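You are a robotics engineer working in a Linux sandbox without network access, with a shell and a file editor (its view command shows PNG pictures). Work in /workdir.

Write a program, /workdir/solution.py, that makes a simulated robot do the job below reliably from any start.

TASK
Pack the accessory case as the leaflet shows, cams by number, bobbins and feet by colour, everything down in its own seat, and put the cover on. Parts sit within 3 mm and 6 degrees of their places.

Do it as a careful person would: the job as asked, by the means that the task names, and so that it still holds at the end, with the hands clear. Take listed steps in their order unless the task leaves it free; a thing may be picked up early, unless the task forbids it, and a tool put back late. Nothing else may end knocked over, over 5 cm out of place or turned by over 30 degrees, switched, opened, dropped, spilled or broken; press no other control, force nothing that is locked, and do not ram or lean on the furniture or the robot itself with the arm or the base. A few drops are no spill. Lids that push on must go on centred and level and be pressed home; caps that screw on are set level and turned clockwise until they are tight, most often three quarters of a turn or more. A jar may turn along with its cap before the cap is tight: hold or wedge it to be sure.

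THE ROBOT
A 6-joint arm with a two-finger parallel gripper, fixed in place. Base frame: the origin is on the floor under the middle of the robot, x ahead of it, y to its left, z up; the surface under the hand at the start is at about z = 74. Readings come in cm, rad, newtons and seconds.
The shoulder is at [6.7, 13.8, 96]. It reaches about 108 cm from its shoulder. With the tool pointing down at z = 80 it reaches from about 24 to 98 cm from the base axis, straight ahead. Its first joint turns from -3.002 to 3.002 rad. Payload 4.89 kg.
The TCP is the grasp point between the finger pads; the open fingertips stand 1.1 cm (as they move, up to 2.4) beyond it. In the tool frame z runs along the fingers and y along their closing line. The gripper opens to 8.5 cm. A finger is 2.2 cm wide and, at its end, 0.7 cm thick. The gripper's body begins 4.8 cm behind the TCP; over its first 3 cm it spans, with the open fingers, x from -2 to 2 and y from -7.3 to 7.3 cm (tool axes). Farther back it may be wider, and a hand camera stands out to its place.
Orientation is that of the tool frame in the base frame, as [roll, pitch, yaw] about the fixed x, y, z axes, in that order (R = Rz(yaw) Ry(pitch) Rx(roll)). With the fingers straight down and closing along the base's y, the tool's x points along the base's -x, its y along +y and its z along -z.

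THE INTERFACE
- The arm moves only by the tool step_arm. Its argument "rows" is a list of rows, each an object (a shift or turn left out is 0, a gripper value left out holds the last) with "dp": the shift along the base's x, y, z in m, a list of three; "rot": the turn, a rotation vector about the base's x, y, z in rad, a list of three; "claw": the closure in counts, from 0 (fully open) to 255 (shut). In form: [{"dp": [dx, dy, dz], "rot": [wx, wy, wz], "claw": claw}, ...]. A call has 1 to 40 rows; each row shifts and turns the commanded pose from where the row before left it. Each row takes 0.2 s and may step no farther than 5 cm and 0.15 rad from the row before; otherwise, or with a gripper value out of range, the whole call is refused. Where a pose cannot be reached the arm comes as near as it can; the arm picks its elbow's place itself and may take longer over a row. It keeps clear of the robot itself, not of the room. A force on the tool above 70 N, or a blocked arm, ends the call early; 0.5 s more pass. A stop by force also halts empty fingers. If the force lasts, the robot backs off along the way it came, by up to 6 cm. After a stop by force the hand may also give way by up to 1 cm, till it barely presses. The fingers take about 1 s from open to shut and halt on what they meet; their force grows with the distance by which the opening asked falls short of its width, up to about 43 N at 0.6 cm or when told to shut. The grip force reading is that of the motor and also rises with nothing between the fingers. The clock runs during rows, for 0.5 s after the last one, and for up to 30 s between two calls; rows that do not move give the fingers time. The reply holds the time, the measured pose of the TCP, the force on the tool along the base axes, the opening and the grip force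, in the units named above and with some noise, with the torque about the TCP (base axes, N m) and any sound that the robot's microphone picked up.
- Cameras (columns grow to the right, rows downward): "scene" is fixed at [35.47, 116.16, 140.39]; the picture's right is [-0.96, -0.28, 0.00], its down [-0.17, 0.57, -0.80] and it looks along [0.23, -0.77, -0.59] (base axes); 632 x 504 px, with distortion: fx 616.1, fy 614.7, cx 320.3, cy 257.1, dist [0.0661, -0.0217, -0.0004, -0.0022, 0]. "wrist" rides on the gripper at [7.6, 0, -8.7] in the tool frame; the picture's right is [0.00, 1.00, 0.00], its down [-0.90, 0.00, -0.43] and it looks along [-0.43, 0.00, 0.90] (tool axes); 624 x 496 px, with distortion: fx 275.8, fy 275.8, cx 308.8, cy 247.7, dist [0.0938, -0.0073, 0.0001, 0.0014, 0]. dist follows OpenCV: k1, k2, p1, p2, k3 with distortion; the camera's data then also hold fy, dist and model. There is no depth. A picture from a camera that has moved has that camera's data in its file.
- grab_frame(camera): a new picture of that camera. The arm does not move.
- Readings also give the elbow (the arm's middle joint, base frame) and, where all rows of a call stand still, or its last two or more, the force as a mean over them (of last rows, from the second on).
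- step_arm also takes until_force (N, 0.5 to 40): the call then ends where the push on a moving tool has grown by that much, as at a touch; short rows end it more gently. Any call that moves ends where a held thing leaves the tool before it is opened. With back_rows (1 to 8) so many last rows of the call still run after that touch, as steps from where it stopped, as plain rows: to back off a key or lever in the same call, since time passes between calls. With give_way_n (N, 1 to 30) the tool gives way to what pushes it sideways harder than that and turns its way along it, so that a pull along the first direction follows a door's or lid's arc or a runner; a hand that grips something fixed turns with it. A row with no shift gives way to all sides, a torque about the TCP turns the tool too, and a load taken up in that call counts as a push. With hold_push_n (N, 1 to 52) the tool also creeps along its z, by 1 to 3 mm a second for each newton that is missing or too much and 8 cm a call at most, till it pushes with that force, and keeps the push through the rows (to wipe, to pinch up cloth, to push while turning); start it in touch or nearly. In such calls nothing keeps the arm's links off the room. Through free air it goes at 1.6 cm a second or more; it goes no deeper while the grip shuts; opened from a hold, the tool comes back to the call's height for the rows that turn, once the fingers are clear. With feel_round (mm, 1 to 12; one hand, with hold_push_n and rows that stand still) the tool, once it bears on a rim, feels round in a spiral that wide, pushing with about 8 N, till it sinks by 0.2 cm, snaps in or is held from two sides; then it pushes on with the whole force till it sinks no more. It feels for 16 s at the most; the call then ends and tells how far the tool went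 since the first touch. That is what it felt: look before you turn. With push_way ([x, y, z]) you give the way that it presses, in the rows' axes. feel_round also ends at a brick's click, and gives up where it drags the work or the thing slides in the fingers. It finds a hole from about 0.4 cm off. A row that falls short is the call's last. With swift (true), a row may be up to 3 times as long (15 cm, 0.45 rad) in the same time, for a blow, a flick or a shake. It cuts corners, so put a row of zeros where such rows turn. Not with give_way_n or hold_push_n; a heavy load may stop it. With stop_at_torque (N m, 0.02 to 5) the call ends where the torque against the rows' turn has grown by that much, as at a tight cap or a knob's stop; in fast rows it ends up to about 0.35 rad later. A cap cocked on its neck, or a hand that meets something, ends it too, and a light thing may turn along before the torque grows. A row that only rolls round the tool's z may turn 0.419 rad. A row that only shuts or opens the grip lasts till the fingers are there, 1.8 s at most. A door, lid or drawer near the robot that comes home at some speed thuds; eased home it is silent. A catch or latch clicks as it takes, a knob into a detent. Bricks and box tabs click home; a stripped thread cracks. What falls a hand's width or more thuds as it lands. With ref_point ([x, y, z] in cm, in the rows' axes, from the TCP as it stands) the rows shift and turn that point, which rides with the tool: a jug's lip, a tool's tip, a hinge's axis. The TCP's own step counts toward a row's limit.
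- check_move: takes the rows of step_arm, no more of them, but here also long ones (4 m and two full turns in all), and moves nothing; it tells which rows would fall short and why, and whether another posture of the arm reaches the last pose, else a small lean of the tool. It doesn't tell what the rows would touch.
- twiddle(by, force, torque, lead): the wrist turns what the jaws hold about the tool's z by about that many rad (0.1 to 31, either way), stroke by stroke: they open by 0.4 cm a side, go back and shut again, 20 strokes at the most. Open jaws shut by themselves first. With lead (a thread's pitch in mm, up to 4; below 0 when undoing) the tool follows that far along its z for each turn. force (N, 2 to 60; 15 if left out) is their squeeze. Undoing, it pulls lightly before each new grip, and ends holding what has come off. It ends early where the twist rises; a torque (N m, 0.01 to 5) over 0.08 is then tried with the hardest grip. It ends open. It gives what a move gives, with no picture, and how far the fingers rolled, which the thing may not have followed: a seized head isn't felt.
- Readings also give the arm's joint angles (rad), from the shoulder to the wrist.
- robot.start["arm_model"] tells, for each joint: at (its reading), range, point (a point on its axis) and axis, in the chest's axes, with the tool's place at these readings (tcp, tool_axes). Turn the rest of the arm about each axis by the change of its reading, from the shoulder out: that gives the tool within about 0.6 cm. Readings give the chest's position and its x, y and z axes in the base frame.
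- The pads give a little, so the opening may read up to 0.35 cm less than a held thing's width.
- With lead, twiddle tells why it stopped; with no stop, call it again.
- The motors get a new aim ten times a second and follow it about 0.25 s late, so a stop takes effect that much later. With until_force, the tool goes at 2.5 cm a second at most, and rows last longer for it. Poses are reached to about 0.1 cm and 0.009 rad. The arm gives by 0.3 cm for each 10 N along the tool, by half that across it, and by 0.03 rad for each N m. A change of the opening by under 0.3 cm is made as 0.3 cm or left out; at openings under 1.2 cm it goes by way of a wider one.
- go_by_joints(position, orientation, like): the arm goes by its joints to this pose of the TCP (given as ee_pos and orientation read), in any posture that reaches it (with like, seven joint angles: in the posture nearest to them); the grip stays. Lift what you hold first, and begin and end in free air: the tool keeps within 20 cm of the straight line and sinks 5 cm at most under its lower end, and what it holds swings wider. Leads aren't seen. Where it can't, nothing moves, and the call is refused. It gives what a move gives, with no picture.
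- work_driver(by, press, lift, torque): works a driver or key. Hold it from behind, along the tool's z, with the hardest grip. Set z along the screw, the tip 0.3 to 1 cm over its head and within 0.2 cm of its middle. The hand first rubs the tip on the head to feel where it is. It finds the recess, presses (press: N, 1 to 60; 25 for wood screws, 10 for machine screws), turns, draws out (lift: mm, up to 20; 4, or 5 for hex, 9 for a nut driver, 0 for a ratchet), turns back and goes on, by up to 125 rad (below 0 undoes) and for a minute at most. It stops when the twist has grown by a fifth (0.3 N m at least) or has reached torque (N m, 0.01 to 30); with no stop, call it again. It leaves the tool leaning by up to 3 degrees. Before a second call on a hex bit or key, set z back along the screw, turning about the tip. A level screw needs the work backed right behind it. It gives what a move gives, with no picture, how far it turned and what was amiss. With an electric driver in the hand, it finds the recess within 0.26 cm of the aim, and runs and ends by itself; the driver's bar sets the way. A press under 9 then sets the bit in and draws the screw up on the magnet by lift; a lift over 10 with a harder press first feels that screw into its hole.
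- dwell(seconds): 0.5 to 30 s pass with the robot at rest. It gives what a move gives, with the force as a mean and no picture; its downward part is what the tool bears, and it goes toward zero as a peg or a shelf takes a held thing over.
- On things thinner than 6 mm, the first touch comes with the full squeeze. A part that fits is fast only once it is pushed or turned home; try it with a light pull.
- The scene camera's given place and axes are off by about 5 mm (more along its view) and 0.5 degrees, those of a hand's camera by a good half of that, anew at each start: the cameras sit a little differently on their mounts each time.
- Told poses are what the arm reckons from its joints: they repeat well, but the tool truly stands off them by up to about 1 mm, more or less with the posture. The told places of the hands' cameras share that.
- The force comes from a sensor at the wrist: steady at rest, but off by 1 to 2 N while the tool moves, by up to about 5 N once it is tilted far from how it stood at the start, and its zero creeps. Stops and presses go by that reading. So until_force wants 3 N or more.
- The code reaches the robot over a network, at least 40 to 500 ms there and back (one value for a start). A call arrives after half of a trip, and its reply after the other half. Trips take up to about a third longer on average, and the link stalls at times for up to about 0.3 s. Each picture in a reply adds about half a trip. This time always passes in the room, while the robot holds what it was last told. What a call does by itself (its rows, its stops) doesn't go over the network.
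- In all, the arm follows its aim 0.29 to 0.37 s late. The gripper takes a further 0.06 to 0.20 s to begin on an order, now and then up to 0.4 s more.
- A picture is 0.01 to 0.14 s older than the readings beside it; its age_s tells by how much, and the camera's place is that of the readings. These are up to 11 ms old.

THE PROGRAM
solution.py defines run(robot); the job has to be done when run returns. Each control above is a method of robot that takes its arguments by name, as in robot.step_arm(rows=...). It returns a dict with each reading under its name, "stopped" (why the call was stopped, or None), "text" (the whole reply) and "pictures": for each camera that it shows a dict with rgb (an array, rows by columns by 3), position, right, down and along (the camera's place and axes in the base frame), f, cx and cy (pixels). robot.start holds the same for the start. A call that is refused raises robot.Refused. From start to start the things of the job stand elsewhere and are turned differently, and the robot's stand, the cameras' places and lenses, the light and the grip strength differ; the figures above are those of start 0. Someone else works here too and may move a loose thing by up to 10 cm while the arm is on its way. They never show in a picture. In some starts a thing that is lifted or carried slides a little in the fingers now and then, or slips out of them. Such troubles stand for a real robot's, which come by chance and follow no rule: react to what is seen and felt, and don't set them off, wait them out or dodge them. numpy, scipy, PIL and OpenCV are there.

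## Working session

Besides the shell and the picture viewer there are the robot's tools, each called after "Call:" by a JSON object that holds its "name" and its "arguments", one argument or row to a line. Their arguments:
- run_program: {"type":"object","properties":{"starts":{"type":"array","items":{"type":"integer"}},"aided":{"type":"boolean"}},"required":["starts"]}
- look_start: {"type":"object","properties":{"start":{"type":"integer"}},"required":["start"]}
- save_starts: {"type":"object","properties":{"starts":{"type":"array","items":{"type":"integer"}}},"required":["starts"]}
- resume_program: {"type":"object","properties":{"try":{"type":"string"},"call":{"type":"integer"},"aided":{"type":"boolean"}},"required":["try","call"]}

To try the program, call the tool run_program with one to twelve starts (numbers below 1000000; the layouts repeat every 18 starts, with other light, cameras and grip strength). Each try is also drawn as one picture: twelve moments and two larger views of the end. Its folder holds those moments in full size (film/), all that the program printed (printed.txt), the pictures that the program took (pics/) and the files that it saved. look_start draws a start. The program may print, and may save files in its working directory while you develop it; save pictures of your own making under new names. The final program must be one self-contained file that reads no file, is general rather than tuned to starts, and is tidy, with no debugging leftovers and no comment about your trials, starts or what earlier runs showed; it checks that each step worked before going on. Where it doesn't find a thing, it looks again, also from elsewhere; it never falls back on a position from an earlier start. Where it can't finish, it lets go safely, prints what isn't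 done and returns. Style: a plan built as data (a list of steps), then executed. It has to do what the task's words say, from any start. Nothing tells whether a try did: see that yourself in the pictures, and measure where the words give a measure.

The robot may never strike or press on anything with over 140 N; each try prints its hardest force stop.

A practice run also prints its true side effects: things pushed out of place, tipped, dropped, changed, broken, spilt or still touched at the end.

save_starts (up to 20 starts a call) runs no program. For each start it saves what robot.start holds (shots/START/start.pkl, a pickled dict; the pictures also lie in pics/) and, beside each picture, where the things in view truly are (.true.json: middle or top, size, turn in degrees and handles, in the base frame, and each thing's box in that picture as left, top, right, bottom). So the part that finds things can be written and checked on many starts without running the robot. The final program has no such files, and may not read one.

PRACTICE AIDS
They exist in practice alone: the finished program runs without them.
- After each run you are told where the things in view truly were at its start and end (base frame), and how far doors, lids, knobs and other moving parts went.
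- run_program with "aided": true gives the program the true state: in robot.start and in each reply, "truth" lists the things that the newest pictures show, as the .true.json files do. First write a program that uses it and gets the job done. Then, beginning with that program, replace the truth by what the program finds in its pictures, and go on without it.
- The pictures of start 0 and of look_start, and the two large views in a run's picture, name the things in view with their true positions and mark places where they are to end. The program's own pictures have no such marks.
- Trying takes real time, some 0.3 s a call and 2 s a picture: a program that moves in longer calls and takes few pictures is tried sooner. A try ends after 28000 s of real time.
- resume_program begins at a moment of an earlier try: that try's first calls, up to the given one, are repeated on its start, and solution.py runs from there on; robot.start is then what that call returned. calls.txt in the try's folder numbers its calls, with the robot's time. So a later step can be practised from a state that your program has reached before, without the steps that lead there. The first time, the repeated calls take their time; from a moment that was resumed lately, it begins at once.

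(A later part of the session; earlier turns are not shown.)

```bash
cd /workdir && ls && cat mk && wc -l src/*.py && cat src/p1_geom.py src/p2_models.py
```

```text
base.py
dev.py
lib.py
m2.py
m3.py
m_tray.py
measure.py
mk
pics
runs
shots
solution.py
src
start0
t1.py
t_find.py
t_plan.py
tail_a.py
tail_log.py
tray5.pkl
truth.py
#!/bin/bash
cd /workdir && cat src/p*.py "$@" > solution.py && python -c "import solution" && (python -m pyflakes solution.py 2>/dev/null | head)
  284 src/p1_geom.py
  244 src/p2_models.py
  189 src/p3_vision.py
  114 src/p4_arm.py
  132 src/p5_world.py
  308 src/p6_finder.py
  110 src/p7_planner.py
  347 src/p8_packer.py
 1728 total
"""Pack the sewing accessory case as its leaflet shows and put the cover on.

Lengths are in cm and angles in rad; a pose is a 4x4 matrix. Every thing is a small solid model
that is fitted to the edges in the hand camera's pictures. PLAN lists the steps, Packer does them.
"""
import itertools
from collections import Counter
from dataclasses import dataclass, field
from functools import cached_property, lru_cache

import cv2
import numpy as np
from scipy import ndimage
from scipy.spatial import ConvexHull
from scipy.spatial.transform import Rotation

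# ------------------------------------------------------------------------------------- geometry

X, Y, Z = np.eye(3)
FIXED = 1e-6


def pose(p=(0, 0, 0), R=None):
    T = np.eye(4)
    T[:3, 3] = p
    if R is not None:
        T[:3, :3] = R
    return T


def turn(rotvec):
    return cv2.Rodrigues(np.asarray(rotvec, float))[0]


def rotvec(R):
    return Rotation.from_matrix(R[:3, :3]).as_rotvec()


def twist(x):
    return pose(x[:3], turn(x[3:6]))


def inv(T):
    return pose(-T[:3, :3].T @ T[:3, 3], T[:3, :3].T)


def carry(T, points):
    return np.asarray(points, float) @ T[:3, :3].T + T[:3, 3]


def shifted(T, by):
    return pose(by) @ T


def wrap(angle):
    return (angle + np.pi) % (2 * np.pi) - np.pi


def norm(v):
    return np.linalg.norm(v, axis=-1)


def unit(v):
    return v / (norm(v)[..., None] + 1e-12)


def angle_between(a, b):
    return float(np.arccos(np.clip(unit(a) @ unit(b), -1, 1)))


def swing(a, b):
    """The rotation vector of the least turn that brings direction a to direction b."""
    return unit(np.cross(a, b)) * angle_between(a, b)


def between(a, b, share):
    spin = rotvec(b[:3, :3] @ a[:3, :3].T)
    return pose(a[:3, 3] + share * (b[:3, 3] - a[:3, 3]), turn(share * spin) @ a[:3, :3])


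def line(a, b, stride):
    """The poses on the straight way from a to b, in steps that one row can make."""
    n = int(np.ceil(max(norm(b[:3, 3] - a[:3, 3]) / stride, norm(rotvec(inv(a) @ b)) / 0.145) - 1e-6))
    return [between(a, b, k / n) for k in range(1, n)] + [b]


def heading(T):
    return float(np.arctan2(T[1, 0], T[0, 0]))


def circle(x, y, z, r, n, start=0.0, end=2 * np.pi):
    a = start + (end - start) * (np.arange(n) + 0.5) / n
    return np.c_[x + r * np.cos(a), y + r * np.sin(a), np.full(n, z)]


def corners(xs, ys, zs):
    return np.array(list(itertools.product(xs, ys, zs)), float)


class Convex:
    """A convex solid, given by points that span it."""

    def __init__(self, points, paint=None):
        hull = ConvexHull(points)
        self.paint, self.area = paint, hull.area
        self.points = hull.points[hull.vertices]
        self.triangles = hull.points[hull.simplices]
        planes = np.unique(hull.equations.round(6), axis=0)
        self.normals, self.offsets = planes[:, :3], planes[:, 3]
        self.middle = self.points.mean(0)
        self.radius = norm(self.points - self.middle).max()

    def distance(self, points):
        """A lower bound of the signed distance."""
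        return (points @ self.normals.T + self.offsets).max(-1)

    def hides(self, points, eye, grow):
        ray = eye - points
        along = np.clip(((self.middle - points) * ray).sum(1) / (ray * ray).sum(1), 0, 1)
        hidden = norm(points + along[:, None] * ray - self.middle) < self.radius + abs(grow)
        depth = points[hidden] @ self.normals.T + self.offsets - grow
        rate = ray[hidden] @ self.normals.T
        t = -depth / np.where(abs(rate) < 1e-9, 1e-9, rate)
        enter = np.where(rate <= -1e-9, t, 0).max(1, initial=0)
        leave = np.where(rate > -1e-9, t, 1).min(1, initial=1)
        hidden[hidden] = enter < leave
        return hidden

    def skin(self, step):
        """Points all over the surface, about a step apart."""
        points = []
        for tri in self.triangles:
            a, b, c = np.roll(tri, -int(norm(tri - np.roll(tri, 1, 0)).argmin()), 0)
            for s in np.linspace(0, 1, int(norm(c - a) / step) + 2):
                end = a + s * (c - a)
                points.append(np.linspace(b, end, int(norm(end - b) / step) + 2))
        points = np.vstack(points)
        keep = np.unique((points / step).round(), axis=0, return_index=True)[1]
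        return np.vstack([self.points, points[keep]])


class Shape:
    """A thing's solids, and the edges of it that can show in a picture."""

    def __init__(self, paint=None, step=0.15):
        self.paint, self.step = paint, step
        self.solids, self.cones = [], []
        self.points, self.tangents = np.zeros((0, 3)), np.zeros((0, 3))

    def add_edges(self, points, tangents):
        self.points = np.vstack([self.points, points])
        self.tangents = np.vstack([self.tangents, tangents])

    def samples(self, a, b):
        a, b = np.asarray(a, float), np.asarray(b, float)
        n = max(1, int(norm(b - a) / self.step + 0.137))
        return a + np.outer((np.arange(n) + 0.5) / n, b - a), np.tile(unit(b - a), (n, 1))

    def line(self, a, b):
        self.add_edges(*self.samples(a, b))

    def outline(self, xy, z):
        for a, b in zip(xy, xy[1:] + xy[:1]):
            self.line((*a, z), (*b, z))

    def ring(self, x, y, z, r, start=0.0, end=2 * np.pi):
        points = circle(x, y, z, r, max(3, int(r * (end - start) / self.step + 0.137)), start, end)
        self.add_edges(points, unit(np.cross(Z, points - (x, y, z))))

    def rounded(self, a, b, r, z):
        """The outline of a rectangle with half sides a and b and round corners."""
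        for k, (sx, sy) in enumerate([(1, 1), (-1, 1), (-1, -1), (1, -1)]):
            self.ring(sx * (a - r), sy * (b - r), z, r, k * np.pi / 2, (k + 1) * np.pi / 2)
        for s in (1, -1):
            self.line((r - a, s * b, z), (a - r, s * b, z))
            self.line((s * a, r - b, z), (s * a, b - r, z))

    def solid(self, points, paint=None):
        self.solids.append(Convex(points, paint or self.paint))

    def block(self, xs, ys, zs, paint=None):
        self.solid(corners(xs, ys, zs), paint)

    def box(self, xs, ys, zs, paint=None):
        self.block(xs, ys, zs, paint)
        for a, b in itertools.combinations(corners(xs, ys, zs), 2):
            if np.count_nonzero(a != b) == 1:
                self.line(a, b)

    def slab(self, a, b, r, zs, paint=None):
        self.solid(np.vstack([circle(*at, r, 12) for at in corners((r - a, a - r), (r - b, b - r), zs)]), paint)

    def cone(self, z0, r0, z1, r1, x=0.0, y=0.0, paint=None, sides=True):
        self.solid(np.vstack([circle(x, y, z0, r0, 16), circle(x, y, z1, r1, 16)]), paint)
        if sides:
            self.cones.append((x, y, z0, r0, z1, r1))

    def edges(self, eye):
        """The points and tangents of the edges that the shape itself does not hide from the eye."""
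        found = [(self.points, self.tangents)]
        for x, y, z0, r0, z1, r1 in self.cones:
            dx, dy, dz = eye - (x, y, z0)
            cosine = (r0 - (r0 - r1) / (z1 - z0) * dz) / (np.hypot(dx, dy) + 1e-9)
            if abs(cosine) < 1:
                for a in np.arctan2(dy, dx) + np.arccos(cosine) * np.array([1, -1]):
                    out = np.array([np.cos(a), np.sin(a), 0])
                    found.append(self.samples((x, y, z0) + r0 * out, (x, y, z1) + r1 * out))
        points, tangents = (np.vstack(a) for a in zip(*found))
        seen = ~self.hides(points, eye, -0.012)
        return points[seen], tangents[seen]

    def hides(self, points, eye, grow):
        hidden = np.zeros(len(points), bool)
        for solid in self.solids:
            hidden |= solid.hides(points, eye, grow)
        return hidden

    def distance(self, points):
        return np.min([solid.distance(points) for solid in self.solids], 0)

    @cached_property
    def vertices(self):
        return np.vstack([solid.points for solid in self.solids])

    @cached_property
    def middle(self):
        return (self.vertices.min(0) + self.vertices.max(0)) / 2

    @cached_property
    def radius(self):
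        return float(norm(self.vertices - self.middle).max())

    @cached_property
    def paints(self):
        """Each paint's rough share of the surface."""
        areas = Counter()
        for solid in self.solids:
            areas[solid.paint] += solid.area
        return {paint: area / sum(areas.values()) for paint, area in areas.items()}

    @cached_property
    def skin(self):
        return np.vstack([solid.skin(min(0.8, max(0.25, solid.radius / 8))) for solid in self.solids])


# --------------------------------------------------------------------------------------- the hand

OPEN_GAP = 8.53
PAD_HALF = 1.1
DOWN = np.diag([-1.0, 1.0, -1.0])
CAMERA = pose((7.63, 0, -8.75), np.array([[0, 1, 0], [-0.9026, 0, -0.4305], [-0.4305, 0, 0.9026]]).T)


def tip_reach(gap):
    """How far the fingertips stand beyond the TCP at this opening."""
    return float(np.sqrt(5.7 ** 2 - ((gap - 1.27) / 2) ** 2)) - 3.32


@lru_cache(maxsize=None)
def _hand(gap, whole):
    hand, inner, tip = Shape(), gap / 2, tip_reach(gap)

    def link(half, outline):
        for side in (1, -1):
            hand.solid([(x, side * y, z) for x in (-half, half) for y, z in outline])

    link(PAD_HALF, [(inner, tip), (inner + 0.75, tip), (inner + 1.45, tip - 3.75), (inner, tip - 3.75)])
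    link(1.95, [(inner + 0.1, tip - 3.75), (inner + 1.5, tip - 3.75), (inner + 1.5, tip - 4.9), (2.0, -8.0),
                (0.6, -7.3), (inner + 0.1, tip - 4.6)])
    link(1.35, [(inner + 0.4, tip - 3.5), (inner + 1.5, tip - 3.5), (inner + 3.2, tip - 4.7),
                (6.3 + 0.12 * gap, -6.2 - 0.25 * gap), (3.5, -9.0)])
    hand.block((-2.0, 2.0), (-4.0, 4.0), (-8.5, -6.0))
    hand.cone(-15.0, 4.0, -7.5, 4.0)
    if whole:
        hand.cone(-24.0, 4.6, -15.0, 4.6)
        hand.solid(np.vstack([carry(CAMERA, corners((-2.3, 2.3), (-2.3, 2.3), (-3.8, 0.0))),
                              corners((3.0,), (-1.5, 1.5), (-14.0, -11.0))]))
    return hand


def hand_shape(gap, whole=True):
    """The gripper in the tool frame; whole, with the wrist and the camera."""
    return _hand(round(float(np.clip(gap, 0, OPEN_GAP)) * 20) / 20, whole)



# ------------------------------------------------------------------------------------- the things

PAINTS = {
    "mat": (84, 115, 88), "wood": (180, 141, 98), "plate": (185, 172, 145), "case": (70, 96, 110),
    "white": (212, 210, 198), "red": (172, 48, 42), "blue": (50, 76, 130), "green": (42, 108, 58),
    "yellow": (205, 165, 38), "black": (30, 29, 28), "pink": (205, 100, 135), "teal": (25, 132, 126),
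    "orange": (208, 112, 28), "grey": (112, 112, 111), "brass": (126, 99, 48), "brown": (85, 52, 26),
    "oil": (190, 172, 98), "purple": (88, 52, 118), "tan": (130, 108, 72),
}


@dataclass
class Grip:
    """The pads press about the point; an axis of None closes any way across the thing's own z.

    depth: how far the fingertips should pass the point. squeeze: what is asked below the width.
    """
    point: tuple
    axis: np.ndarray
    width: float
    depth: float
    squeeze: float = 0.6


@dataclass(eq=False)
class Kind:
    """A thing to be packed.

    seat: its pose in the tray's frame. entry: how far above the seat it may first touch.
    downs: the directions in its own frame that can point down at rest, the better ones first.
    flip: an axis about which half a turn leaves it the same. spins: any turn about its own z does.
    stand: the height of the stand on which it may wait. numeral: where its number is printed.
    window: whether a foot's sole has a window. rocks: the tilt from which it rights itself.
    """
    name: str
    shape: Shape
    seat: np.ndarray
    entry: float
    grips: list
    downs: list
    flip: np.ndarray = None
    spins: bool = False
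    stand: float = 0.0
    numeral: tuple = None
    window: bool = None
    rocks: float = 0.0

    @property
    def round(self):
        return self.grips[0].axis is None

    def twins(self, T):
        """The poses that cannot be told from T."""
        return [T] + ([] if self.flip is None else [T @ pose(self.shape.middle, turn(self.flip * np.pi)) @ pose(-self.shape.middle)])

    def difference(self, T, other):
        """How far apart two poses are, and by what angle; a round thing's spin does not count."""
        angle = min(angle_between(twin[:3, 2], other[:3, 2]) if self.round else norm(rotvec(inv(twin) @ other))
                    for twin in self.twins(T))
        return norm(carry(T, self.shape.middle) - carry(other, self.shape.middle)), angle

    def rests(self, downs):
        """Its poses on the plane z = 0 with these directions down and its middle over the origin."""
        for down in downs:
            R = turn(swing(np.array(down, float), -Z))
            yield pose(-R @ self.shape.middle * (1, 1, 0) - Z * (self.shape.vertices @ R[2]).min(), R)


def cam(paint, lobes):
    shape = Shape(paint)
    shape.cone(0, 1.5, 0.8, 1.5, sides=False)
    rim = [(r * np.cos(a), r * np.sin(a)) for k in range(lobes)
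           for r, a in zip((1.65, 1.65, 1.52, 1.52), (k + np.array([-0.12, 0.12, 0.3, 0.7])) * 2 * np.pi / lobes)]
    shape.solid([(x, y, z) for x, y in rim if np.hypot(x, y) > 1.6 for z in (0.08, 0.72)])
    for z in (0, 0.8):
        shape.ring(0, 0, z, 0.45)
        shape.outline(rim, 0.4 + 0.825 * (z - 0.4))
    return shape


def spool(radius, core, height, hole, paint, flanges):
    shape = Shape(paint)
    shape.cone(0.15, core, height - 0.15, core)
    for z in (0, height - 0.15):
        shape.cone(z, radius, z + 0.15, radius, paint=flanges, sides=False)
        shape.ring(0, 0, z + 0.075, radius + 0.01)
    for z in (0, height):
        shape.ring(0, 0, z, hole)
    return shape


def foot(paint, openings, roller):
    shape = Shape(paint)
    shape.block((-0.8, 0.8), (-1.54, 0.44), (0, 0.25))
    shape.block((-0.455, 0.455), (0.44, 1.54), (0, 0.25))
    shape.box((-0.45, 0.45), (0.6, 1.4), (0.25, 2.4))
    half = [(0.8, -1.54), (0.8, 0.44), (0.455, 0.44), (0.455, 1.54)]
    for z in (0, 0.25):
        shape.outline(half + [(-x, y) for x, y in half[::-1]], z)
        for x, y0, y1 in openings:
            shape.outline([(-x, y0), (x, y0), (x, y1), (-x, y1)], z)
    for y in (0.87, 1.13):
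        shape.line((-0.45, y, 2.4), (0.45, y, 2.4))
    if roller:
        shape.solid([(x, y - 0.75, z + 0.3) for x in (-0.5, 0.5) for y, z, _ in circle(0, 0, 0, 0.3, 8)], "black")
    return shape


def brush():
    shape = Shape("red")
    shape.box((-3.0, 1.25), (-0.5, 0.5), (0.03, 1.37))
    shape.box((1.25, 1.79), (-0.8, 0.8), (0, 1.4), "grey")
    shape.box((1.79, 3.0), (-0.78, 0.78), (0.02, 1.38), "black")
    return shape


def turned(*pieces):
    """A round thing made of pieces (z0, r0, z1, r1, paint)."""
    shape = Shape()
    for z0, r0, z1, r1, paint in pieces:
        shape.cone(z0, r0, z1, r1, paint=paint)
    for z, r in sorted({end for piece in pieces for end in (piece[0:2], piece[2:4])}):
        shape.ring(0, 0, z, r)
    return shape


def cover():
    shape = Shape("case", 0.4)
    shape.slab(11, 7, 1.05, (0, 6.6))
    shape.rounded(11, 7, 1.05, 0)
    for grow in (0, 0.2):
        shape.rounded(9.65 + grow, 5.63 + grow, 0.66 + grow, 6.6)
    shape.box((-4.7, 4.7), (-0.65, 0.65), (8.3, 9.6), "black")
    for x in (-3.9, 3.9):
        shape.cone(6.6, 0.4, 8.3, 0.4, x, 0, "black", sides=False)
    return shape


CAMS = [("white", 9), ("red", 6), ("blue", 12), ("green", 8), ("yellow", 18)]
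BOBBINS = ["black", "pink", "teal", "orange"]
FEET = [("grey", [(0.45, -1.0, -0.55), (0.12, -1.54, -1.0)], False), ("brass", [(0.55, -1.2, -0.3)], True),
        ("white", [(0.15, -1.54, -0.5)], False)]
UPRIGHT, LYING = (0, 0, -1), (0, 1, 0)
FOOT_DOWNS = [UPRIGHT, (0, 2.15, 0.14), (2.15, 0, 0.35), (-2.15, 0, 0.35), (0, -2.15, 2.14)]

KINDS = {kind.name: kind for kind in [
    *[Kind(f"cam {k + 1}", cam(paint, lobes), pose((4.1 * k - 8.2, 4.2, 0)), 1.2,
           [Grip((0, 0, 0.5), None, 3.3, 0.25, 0.7)], [UPRIGHT, LYING], stand=0.6, numeral=(0, -0.95, 0.8))
      for k, (paint, lobes) in enumerate(CAMS)],
    *[Kind(f"{paint} bobbin", spool(1.05, 0.9, 1.1, 0.3, paint, paint), pose((3.1 * k - 8.6, -0.1, 0)), 1.3,
           [Grip((0, 0, 0.7), None, 2.1, 0.45)], [UPRIGHT, LYING], X, True, 0.5) for k, paint in enumerate(BOBBINS)],
    *[Kind(f"{paint} foot", foot(paint, openings, roller), pose((3.3 * k - 8.6, -4.25, 0)), 0.45,
           [Grip((0, 1.0, 1.8), X, 0.9, 0.8), Grip((0, 1.0, 1.8), Y, 0.8, 0.3)], FOOT_DOWNS, window=paint != "white", rocks=0.26)
      for k, (paint, openings, roller) in enumerate(FEET)],
    Kind("brush", brush(), pose((6.6, -4.2, 0)), 0.45,
         [Grip((-0.15, 0, 1.0), Y, 1.0, 0.35), Grip((0, 0, 0.7), X, 6.0, 0.45)],
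         [UPRIGHT, (-0.07, 1, 0), (-0.07, -1, 0)], X, rocks=0.45),
    Kind("reel", spool(1.5, 1.425, 4.2, 0.43, "brown", "white"), pose((4.4, -0.1, 0)), 3.4,
         [Grip((0, 0, 3.0), None, 3.0, 0.8)], [UPRIGHT, LYING], X, True),
    Kind("needle tube", turned((0, 0.7, 3.6, 0.7, "tan"), (3.6, 0.74, 4.66, 0.74, "purple"),
                               (4.66, 0.74, 5.0, 0.49, "purple")), pose((1.3, -4.2, 0)), 1.2,
         [Grip((0, 0, 3.7), None, 1.48, 0.8, 0.5), Grip((0, 0, 1.8), None, 1.4, 0.5, 0.5)], [UPRIGHT, LYING], spins=True),
    Kind("oiler", turned((0, 1.2, 3.0, 1.2, "oil"), (3.0, 1.2, 3.6, 0.5, "oil"), (3.6, 0.54, 4.2, 0.54, "red"),
                         (4.2, 0.25, 5.2, 0.12, "red")), pose((8.5, -0.1, 0)), 1.2,
         [Grip((0, 0, 2.3), None, 2.4, 0.7, 0.45), Grip((0, 0, 1.3), None, 2.4, 0.7, 0.45)], [UPRIGHT, LYING], spins=True),
    Kind("cover", cover(), pose((0, 0, -0.8)), 6.0, [Grip((0, 0, 8.95), Y, 1.3, 1.0)], [UPRIGHT], Z),
]}
PARTS = [name for name in KINDS if name != "cover"]
SEARCH_ORDER = ["reel", "oiler", "needle tube", "brush", *PARTS[:9], "brass foot", "white foot", "grey foot"]


def tray():
    """The case's base. Its frame lies on the plate's top; x runs to the right and y to the back."""
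    shape = Shape("plate", 0.3)
    shape.slab(11, 7, 1.0, (-1.6, -0.8), "case")
    shape.slab(10.63, 6.63, 0.73, (-0.8, 0))
    shape.rounded(10.63, 6.63, 0.73, 0)
    for z in (-1.6, -0.8):
        shape.rounded(11, 7, 1.0, z)

    def post(name, radius, height, tip, top):
        x, y = KINDS[name].seat[:2, 3]
        shape.cone(0, radius, height, radius, x, y)
        shape.cone(height, radius, top, tip, x, y, sides=False)
        shape.ring(x, y, 0, radius)
        shape.ring(x, y, top, tip)

    def cup(name, outer, inner):
        x, y = KINDS[name].seat[:2, 3]
        shape.cone(0, outer, 1.2, outer, x, y)
        for z, r in ((0, outer), (1.2, outer), (1.2, inner)):
            shape.ring(x, y, z, r)

    for k in range(len(CAMS)):
        post(f"cam {k + 1}", 0.4, 0.9, 0.26, 1.2)
    for paint in BOBBINS:
        post(f"{paint} bobbin", 0.25, 1.1, 0.15, 1.3)
        x, y = KINDS[f"{paint} bobbin"].seat[:2, 3]
        shape.cone(0, 1.3, 0.01, 1.3, x, y, paint, sides=False)
        shape.ring(x, y, 0, 1.3)
    post("reel", 0.33, 3.1, 0.2, 3.4)
    cup("oiler", 1.57, 1.39)
    cup("needle tube", 1.07, 0.89)
    for paint, _, _ in FEET:
        x = KINDS[f"{paint} foot"].seat[0, 3]
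        shape.box((x - 1.14, x + 1.14), (-6.13, -2.36), (0, 0.45))
        shape.block((x - 0.85, x + 0.85), (-5.85, -2.65), (0, 0.451), paint)
        half = [(0.9, -5.9), (0.9, -3.7), (0.555, -3.7), (0.555, -2.6)]
        shape.outline([(x + a, b) for a, b in half] + [(x - a, b) for a, b in half[::-1]], 0.45)
    for wall, z in ((0, 0.45), (0.2, 0.45), (0.2, 0)):
        half = [(3.5 - wall, 0.62), (7.68 - wall, 0.62), (7.68 - wall, 0.92), (9.7 + wall, 0.92)]
        shape.outline([(a, b + wall - 4.2) for a, b in half] + [(a, -b - wall - 4.2) for a, b in half[::-1]], z)
    shape.block((3.3, 7.48), (-5.02, -3.38), (0, 0.45))
    shape.block((7.48, 9.9), (-5.32, -3.08), (0, 0.45))
    return shape


def board():
    """The green work board. Its frame lies on its top; x runs to the back."""
    shape = Shape("mat", 1.0)
    shape.box((-15.45, 15.45), (-39.95, 39.95), (-BOARD_HEIGHT, 0))
    shape.outline([(15.15, 39.65), (-15.15, 39.65), (-15.15, -39.65), (15.15, -39.65)], 0)
    return shape


def basket():
    shape = Shape()
    shape.slab(11.1, 12.8, 2.2, (0, 6.2))
    shape.solid(np.vstack([corners((-9, 9), (-10, 10), (6,)), corners((-5, 5), (-6, 6), (11,))]))
    return shape


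def leaflet():
    shape = Shape()
    shape.solid([(x, y, z) for x, z in ((0, 0), (15.5, 27), (19, 0)) for y in (-22, 22)])
    return shape


TABLE, BOARD_HEIGHT, TRAY_HEIGHT = 74.0, 1.2, 1.6
TRAY, BOARD = tray(), board()
FURNITURE = {"leaflet": (leaflet(), (15.7, 1)), "left basket": (basket(), (-4.3, 53.3)),
             "right basket": (basket(), (-4.3, -53.3))}
```

```bash
cd /workdir && cat src/p3_vision.py src/p4_arm.py
```

```text
# --------------------------------------------------------------------------------------- pictures

class View:
    """One picture. A picture of the hand camera also holds the tool's pose and the fingers' opening."""

    def __init__(self, picture):
        self.rgb = cv2.GaussianBlur(np.asarray(picture["rgb"], np.float32), (0, 0), 0.6)
        self.focal = np.array([picture["f"], picture.get("fy", picture["f"])], float)
        self.centre = np.array([picture["cx"], picture["cy"]], float)
        self.dist = np.array(picture.get("dist", np.zeros(5)), float)
        axes = np.c_[picture["right"], picture["down"], picture["along"]]
        self.camera = pose(picture["position"], turn(rotvec(axes)))
        self.tool, self.gap = None, OPEN_GAP
        self.tones = self.unusual = None
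        self.free = (None, None)

    def attach(self, tool, gap, mount):
        self.tool, self.gap, self.camera = tool, gap, tool @ mount

    def lens(self, points):
        """Pixels of points that are given in the camera's frame."""
        depth = np.maximum(points[..., 2], 0.5)
        x, y = np.clip(points[..., 0] / depth, -2, 2), np.clip(points[..., 1] / depth, -2, 2)
        k1, k2, p1, p2, k3 = self.dist
        r2 = x * x + y * y
        gain = 1 + r2 * (k1 + r2 * (k2 + r2 * k3))
        return np.stack([x * gain + 2 * p1 * x * y + p2 * (r2 + 2 * x * x),
                         y * gain + 2 * p2 * x * y + p1 * (r2 + 2 * y * y)], -1) * self.focal + self.centre

    def pixels(self, points):
        return self.lens(carry(inv(self.camera), points))

    def ray(self, uv):
        matrix = np.array([[self.focal[0], 0, self.centre[0]], [0, self.focal[1], self.centre[1]], [0, 0, 1]])
        x, y = cv2.undistortPoints(np.array([[uv]], float), matrix, self.dist)[0, 0]
        return unit(self.camera[:3, :3] @ (x, y, 1))

    def shade(self, image, points, value):
        """Paint what the convex hull of some points covers in the picture."""
        points = carry(inv(self.camera), points)
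        points = points[points[:, 2] > 1]
        if len(points) > 2:
            fill(image, self.lens(points), value)

    def area(self, T, a, b, zs):
        """Which pixels show a flat box with the half sides a and b."""
        mask = np.zeros(self.rgb.shape[:2], np.uint8)
        for x, y, _ in corners(np.arange(-2, 2) * a / 2, np.arange(-4, 4) * b / 4, (0,)):
            self.shade(mask, carry(T, corners((x, x + a / 2), (y, y + b / 4), zs)), 1)
        return mask > 0

    def inside(self, uv, border=4):
        return ((uv > border) & (uv < np.array(self.rgb.shape[1::-1]) - 1 - border)).all(-1)

    def sample(self, uv, image=None):
        uv = np.asarray(uv, np.float32)
        image = self.rgb if image is None else image
        if not uv.size:
            return np.zeros(uv.shape[:-1] + image.shape[2:], np.float32)
        grid = uv.reshape(len(uv), -1, 2)
        out = cv2.remap(image, grid, None, cv2.INTER_LINEAR, borderMode=cv2.BORDER_REPLICATE)
        return out.reshape(uv.shape[:-1] + image.shape[2:])

    def sees(self, points, others=()):
        """Which points lie in the picture, not hidden by the hand or by the (shape, pose) pairs given."""
        seen = self.inside(self.pixels(points))
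        screens = [(shape, T, 0.08) for shape, T in others]
        if self.tool is not None:
            screens.append((hand_shape(self.gap, False), self.tool, 0.06))
        for shape, T, grow in screens:
            back = inv(T)
            seen[seen] = ~shape.hides(carry(back, points[seen]), carry(back, self.camera[:3, 3]), grow)
        return seen

    def edges(self, shape, T, others=()):
        """A shape's visible edge points in its own frame, with their pixels and normals in the picture."""
        points, tangents = shape.edges(carry(inv(T), self.camera[:3, 3]))
        seen = self.sees(carry(T, points), others)
        points, tangents = points[seen], tangents[seen]
        uv = self.pixels(carry(T, points))
        along = self.pixels(carry(T, points + 0.05 * tangents)) - uv
        long = norm(along) > 0.3 * np.median(norm(along)) if len(along) else np.zeros(0, bool)
        return points[long], uv[long], unit(along[long])[:, ::-1] * (1, -1)

    def nearest_edges(self, uv, normals, reach):
        """How far along each normal the likeliest edge lies (px), and how clear it is (0 to 1)."""
        steps = np.arange(-np.ceil(reach) - 1.5, np.ceil(reach) + 1.6, 0.5)
        line = uv[:, None] + steps[:, None] * normals[:, None]
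        side = (normals[:, ::-1] * (1, -1))[:, None]
        profile = sum(self.sample(line + s * side) for s in (-1, 0, 1)) / 3
        slope = norm(profile[:, 2:] - profile[:, :-2]) / (norm(profile).mean(1, keepdims=True) + 30)
        before, here, after = slope[:, :-2], slope[:, 1:-1], slope[:, 2:]
        steps = steps[2:-2]
        clear = np.where((here >= before) & (here > after), here ** 2 / (here ** 2 + 0.035 ** 2), 0)
        best = (clear * here ** 0.3 * np.exp(-(steps / reach) ** 2)).argmax(1)
        before, here, after, clear = (a[np.arange(len(best)), best] for a in (before, here, after, clear))
        peak = np.clip(0.25 * (before - after) / np.minimum(before - 2 * here + after, -1e-9), -0.25, 0.25)
        return steps[best] + peak, clear


@dataclass
class Sighting:
    """A shape in a view; place(x) gives the camera's pose and the shape's for the unknowns x."""
    view: View
    shape: Shape
    place: callable
    others: list = ()


def fit_edges(sightings, spread, reaches, x=None):
    """Find the unknowns, each about zero with the spread given, that lay the shapes on the pictures' edges.

    Returns them, the share of the edge points that found an edge, and the number of those points.
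    """
    spread = np.asarray(spread, float)
    x = np.zeros(len(spread)) if x is None else np.array(x, float)
    share, count = 0.0, 0
    for reach in reaches:
        slopes, misses, weights = [], [], []
        for s in sightings:
            camera, T = s.place(x)
            here = inv(camera) @ T
            points, uv, normals = s.view.edges(s.shape, s.view.camera @ here, s.others)
            miss, clear = s.view.nearest_edges(uv, normals, reach)
            slope = np.zeros((len(uv), len(x)))
            for i, step in enumerate(np.eye(len(x)) * 1e-4):
                camera, T = s.place(x + step)
                there = inv(camera) @ T
                if not np.array_equal(here, there):
                    slope[:, i] = ((s.view.lens(carry(there, points)) - uv) * normals).sum(1) / 1e-4
            slopes.append(slope)
            misses.append(miss)
            weights.append(clear)
        slope, miss, clear = np.vstack(slopes), np.concatenate(misses), np.concatenate(weights)
        step = np.zeros(len(x))
        for _ in range(5):
            weight = 0.5 * clear / (1 + ((miss - slope @ step) / (0.4 * reach)) ** 2) ** 2
            step = np.linalg.solve(slope.T * weight @ slope + np.diag(spread ** -2),
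                                   slope.T * weight @ miss - x / spread ** 2)
        x = x + step
        count = len(miss)
        share = float((clear * np.exp(-((miss - slope @ step) / 1.3) ** 2)).sum() / max(count, 1))
    return x, share, count


def tones(rgb):
    """Two hues and a brightness, which a colour cast or a shadow only shifts."""
    r, g, b = np.moveaxis(np.log(np.asarray(rgb, np.float32) + 12), -1, 0)
    return np.stack([r - g, b - g, 0.2 * (r + g + b)], -1)


def fill(image, outline, value):
    """Paint the convex hull of some pixels."""
    hull = cv2.convexHull((np.clip(outline, -4000, 4000) * 16).round().astype(np.int32))
    cv2.fillConvexPoly(image, hull, value, cv2.LINE_8, 4)


def find_from_above(views, shape, height, top, ground, middle, cell, headings, others=()):
    """Match a big thing's look from above against the pictures; height is its frame's, top its face's in that frame.

    Returns how well the best place fits (up to 1), and the pose there.
    """
    steps = np.arange(-75, 75, cell)
    grid = np.stack(np.broadcast_arrays(middle[0] + steps, middle[1] + steps[:, None], height + top), -1)
    total, count = np.zeros(grid.shape, np.float32), np.zeros(grid.shape[:2], np.float32)
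    for view in views:
        seen = view.sees(grid.reshape(-1, 3), others).reshape(count.shape)
        weight = seen * norm(grid - view.camera[:3, 3]) ** -6 * 1e12
        total += weight[..., None] * tones(view.sample(view.pixels(grid)))
        count += weight
    known = count > 0
    if not known.any():
        return 0.0, None
    plan = np.where(known[..., None], total / (count[..., None] + 1e-9), 0).astype(np.float32)
    plan[~known] = plan[known].mean(0)
    plan += np.random.default_rng(0).normal(0, 0.03, plan.shape).astype(np.float32)
    best = (0.0, None)
    for yaw in headings:
        T = pose(R=turn(Z * yaw))
        half = np.ceil((abs(carry(T, shape.vertices)).max(0)[:2] + 2) / cell).astype(int)
        look = np.zeros((*(2 * half[::-1] + 1), 3), np.float32) + tones(PAINTS[ground])
        for solid in sorted(shape.solids, key=lambda solid: solid.points[:, 2].max()):
            fill(look, carry(T, solid.points)[:, :2] / cell + half, tones(PAINTS[solid.paint]).tolist())
        fit = cv2.matchTemplate(plan, cv2.GaussianBlur(look, (0, 0), 1), cv2.TM_CCOEFF_NORMED)
        _, score, _, corner = cv2.minMaxLoc(fit)
        if score > best[0]:
            best = (score, shifted(T, grid[corner[1] + half[1], corner[0] + half[0]] - Z * top))
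    return best


# ---------------------------------------------------------------------------------------- the arm

class Trouble(Exception):
    """A step did not go as it should."""


class Arm:
    """The arm's kinematics and its moves. aim is the commanded pose, tool the one that was read."""

    def __init__(self, robot):
        self.robot = robot
        self.reading = robot.start
        model = robot.start["arm_model"]
        self.moving = [k for k, axis in enumerate(model["axis"]) if norm(np.array(axis)) > 0.5]
        self.zero, self.limits, points, axes = (np.array(model[key], float)[self.moving]
                                                for key in ("at", "range", "point", "axis"))
        chest = pose(robot.start["chest position"], np.array(robot.start["chest axes"]).T)
        self.points, self.axes = carry(chest, points), unit(axes @ chest[:3, :3].T)
        self.tool_at_zero = chest @ pose(model["tcp"], turn(rotvec(np.array(model["tool_axes"]).T)))
        self.aim = self.tool

    @property
    def tool(self):
        return pose(self.reading["ee_pos"], Rotation.from_euler("xyz", self.reading["orientation"]).as_matrix())

    @property
    def gap(self):
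        return self.reading["finger_gap"]

    @property
    def joints(self):
        return np.array(self.reading["joint angles"], float)[self.moving]

    def forward(self, joints):
        """The tool's pose, and a point and the axis of each joint."""
        T, points, axes = np.eye(4), [], []
        for point, axis, angle in zip(self.points, self.axes, joints - self.zero):
            points.append(T[:3, :3] @ point + T[:3, 3])
            axes.append(T[:3, :3] @ axis)
            R = turn(axis * angle)
            T = T @ pose(point - R @ point, R)
        return T @ self.tool_at_zero, np.array(points), np.array(axes)

    def solve(self, goal, near=None):
        """The joint angles for a pose, in the posture near those given; None if they are out of range."""
        joints = np.array(self.zero if near is None else near)
        if near is None:
            bearings = [np.arctan2(*(T[:2, 3] - self.points[0, :2])[::-1]) for T in (goal, self.tool_at_zero)]
            joints[0] += wrap(bearings[0] - bearings[1])
            turned_by = rotvec(self.forward(joints)[0][:3, :3].T @ goal[:3, :3])[2]
            joints[-1] += turned_by * np.sign(self.axes[-1] @ self.tool_at_zero[:3, 2])
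        for _ in range(20):
            T, points, axes = self.forward(joints)
            miss = np.r_[(goal[:3, 3] - T[:3, 3]) / 30, cv2.Rodrigues(goal[:3, :3] @ T[:3, :3].T)[0][:, 0]]
            if norm(miss) < 1e-3:
                if near is None:
                    joints[-1] = wrap(joints[-1])
                margin = np.minimum(joints - self.limits[:, 0], self.limits[:, 1] - joints)
                bent = joints[2] > 0.2 and abs(np.sin(joints[4])) > 0.3
                return joints if bent and margin.min() > 0.04 else None
            J = np.vstack([np.cross(axes, T[:3, 3] - points).T / 30, axes.T])
            step = np.linalg.solve(J.T @ J + 1e-4 * np.eye(len(joints)), J.T @ miss)
            joints = joints + step / max(1, abs(step).max() / 0.4)
        return None

    def call(self, rows, **guards):
        self.reading = self.robot.step_arm(rows=rows, **guards)
        return self.reading["stopped"]

    def follow(self, poses, **guards):
        """Go through the poses, one a row. Returns why the arm stopped early, or None."""
        for first in range(0, len(poses), 40):
            rows = []
            for T in poses[first:first + 40]:
                rows.append({"dp": ((T[:3, 3] - self.aim[:3, 3]) / 100).tolist(),
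                             "rot": rotvec(T[:3, :3] @ self.aim[:3, :3].T).tolist()})
                self.aim = T
            stopped = self.call(rows, **guards)
            if stopped or norm(self.tool[:3, 3] - self.aim[:3, 3]) > 0.6:
                self.aim = self.tool
                return stopped or "the arm fell short"
        return None

    def go(self, poses):
        stopped = self.follow(poses + poses[-1:])
        if stopped:
            raise Trouble(stopped)

    def move(self, goal, stride=1.5):
        self.go(line(self.aim, goal, stride))

    def feel(self, goal, force, fastest=0.5):
        """Go straight toward the goal, slowing as it nears. Returns whether something stopped the tool."""
        start, poses = self.aim, []
        way = left = max(norm(goal[:3, 3] - start[:3, 3]), 4 * norm(rotvec(inv(start) @ goal)), 0.01)
        while left > 0:
            left = max(0, left - np.clip(0.3 * left, 0.12, fastest))
            poses.append(between(goal, start, left / way))
        return self.follow(poses, until_force=force) is not None

    def settle(self, goal, within=0.05, tries=4):
        """Go to the goal, and nudge the tool till the readings put it over that place."""
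        self.move(goal, 0.6)
        for _ in range(tries):
            miss = (goal[:3, 3] - self.tool[:3, 3]) * (1, 1, 0)
            if abs(miss).max() < within:
                break
            there = shifted(self.aim, 0.7 * miss)
            self.go([shifted(there, Z * 0.4), there])

    def fingers(self, gap):
        self.call([{"claw": int(round(255 * np.clip(1 - gap / OPEN_GAP, 0, 1)))}])
```

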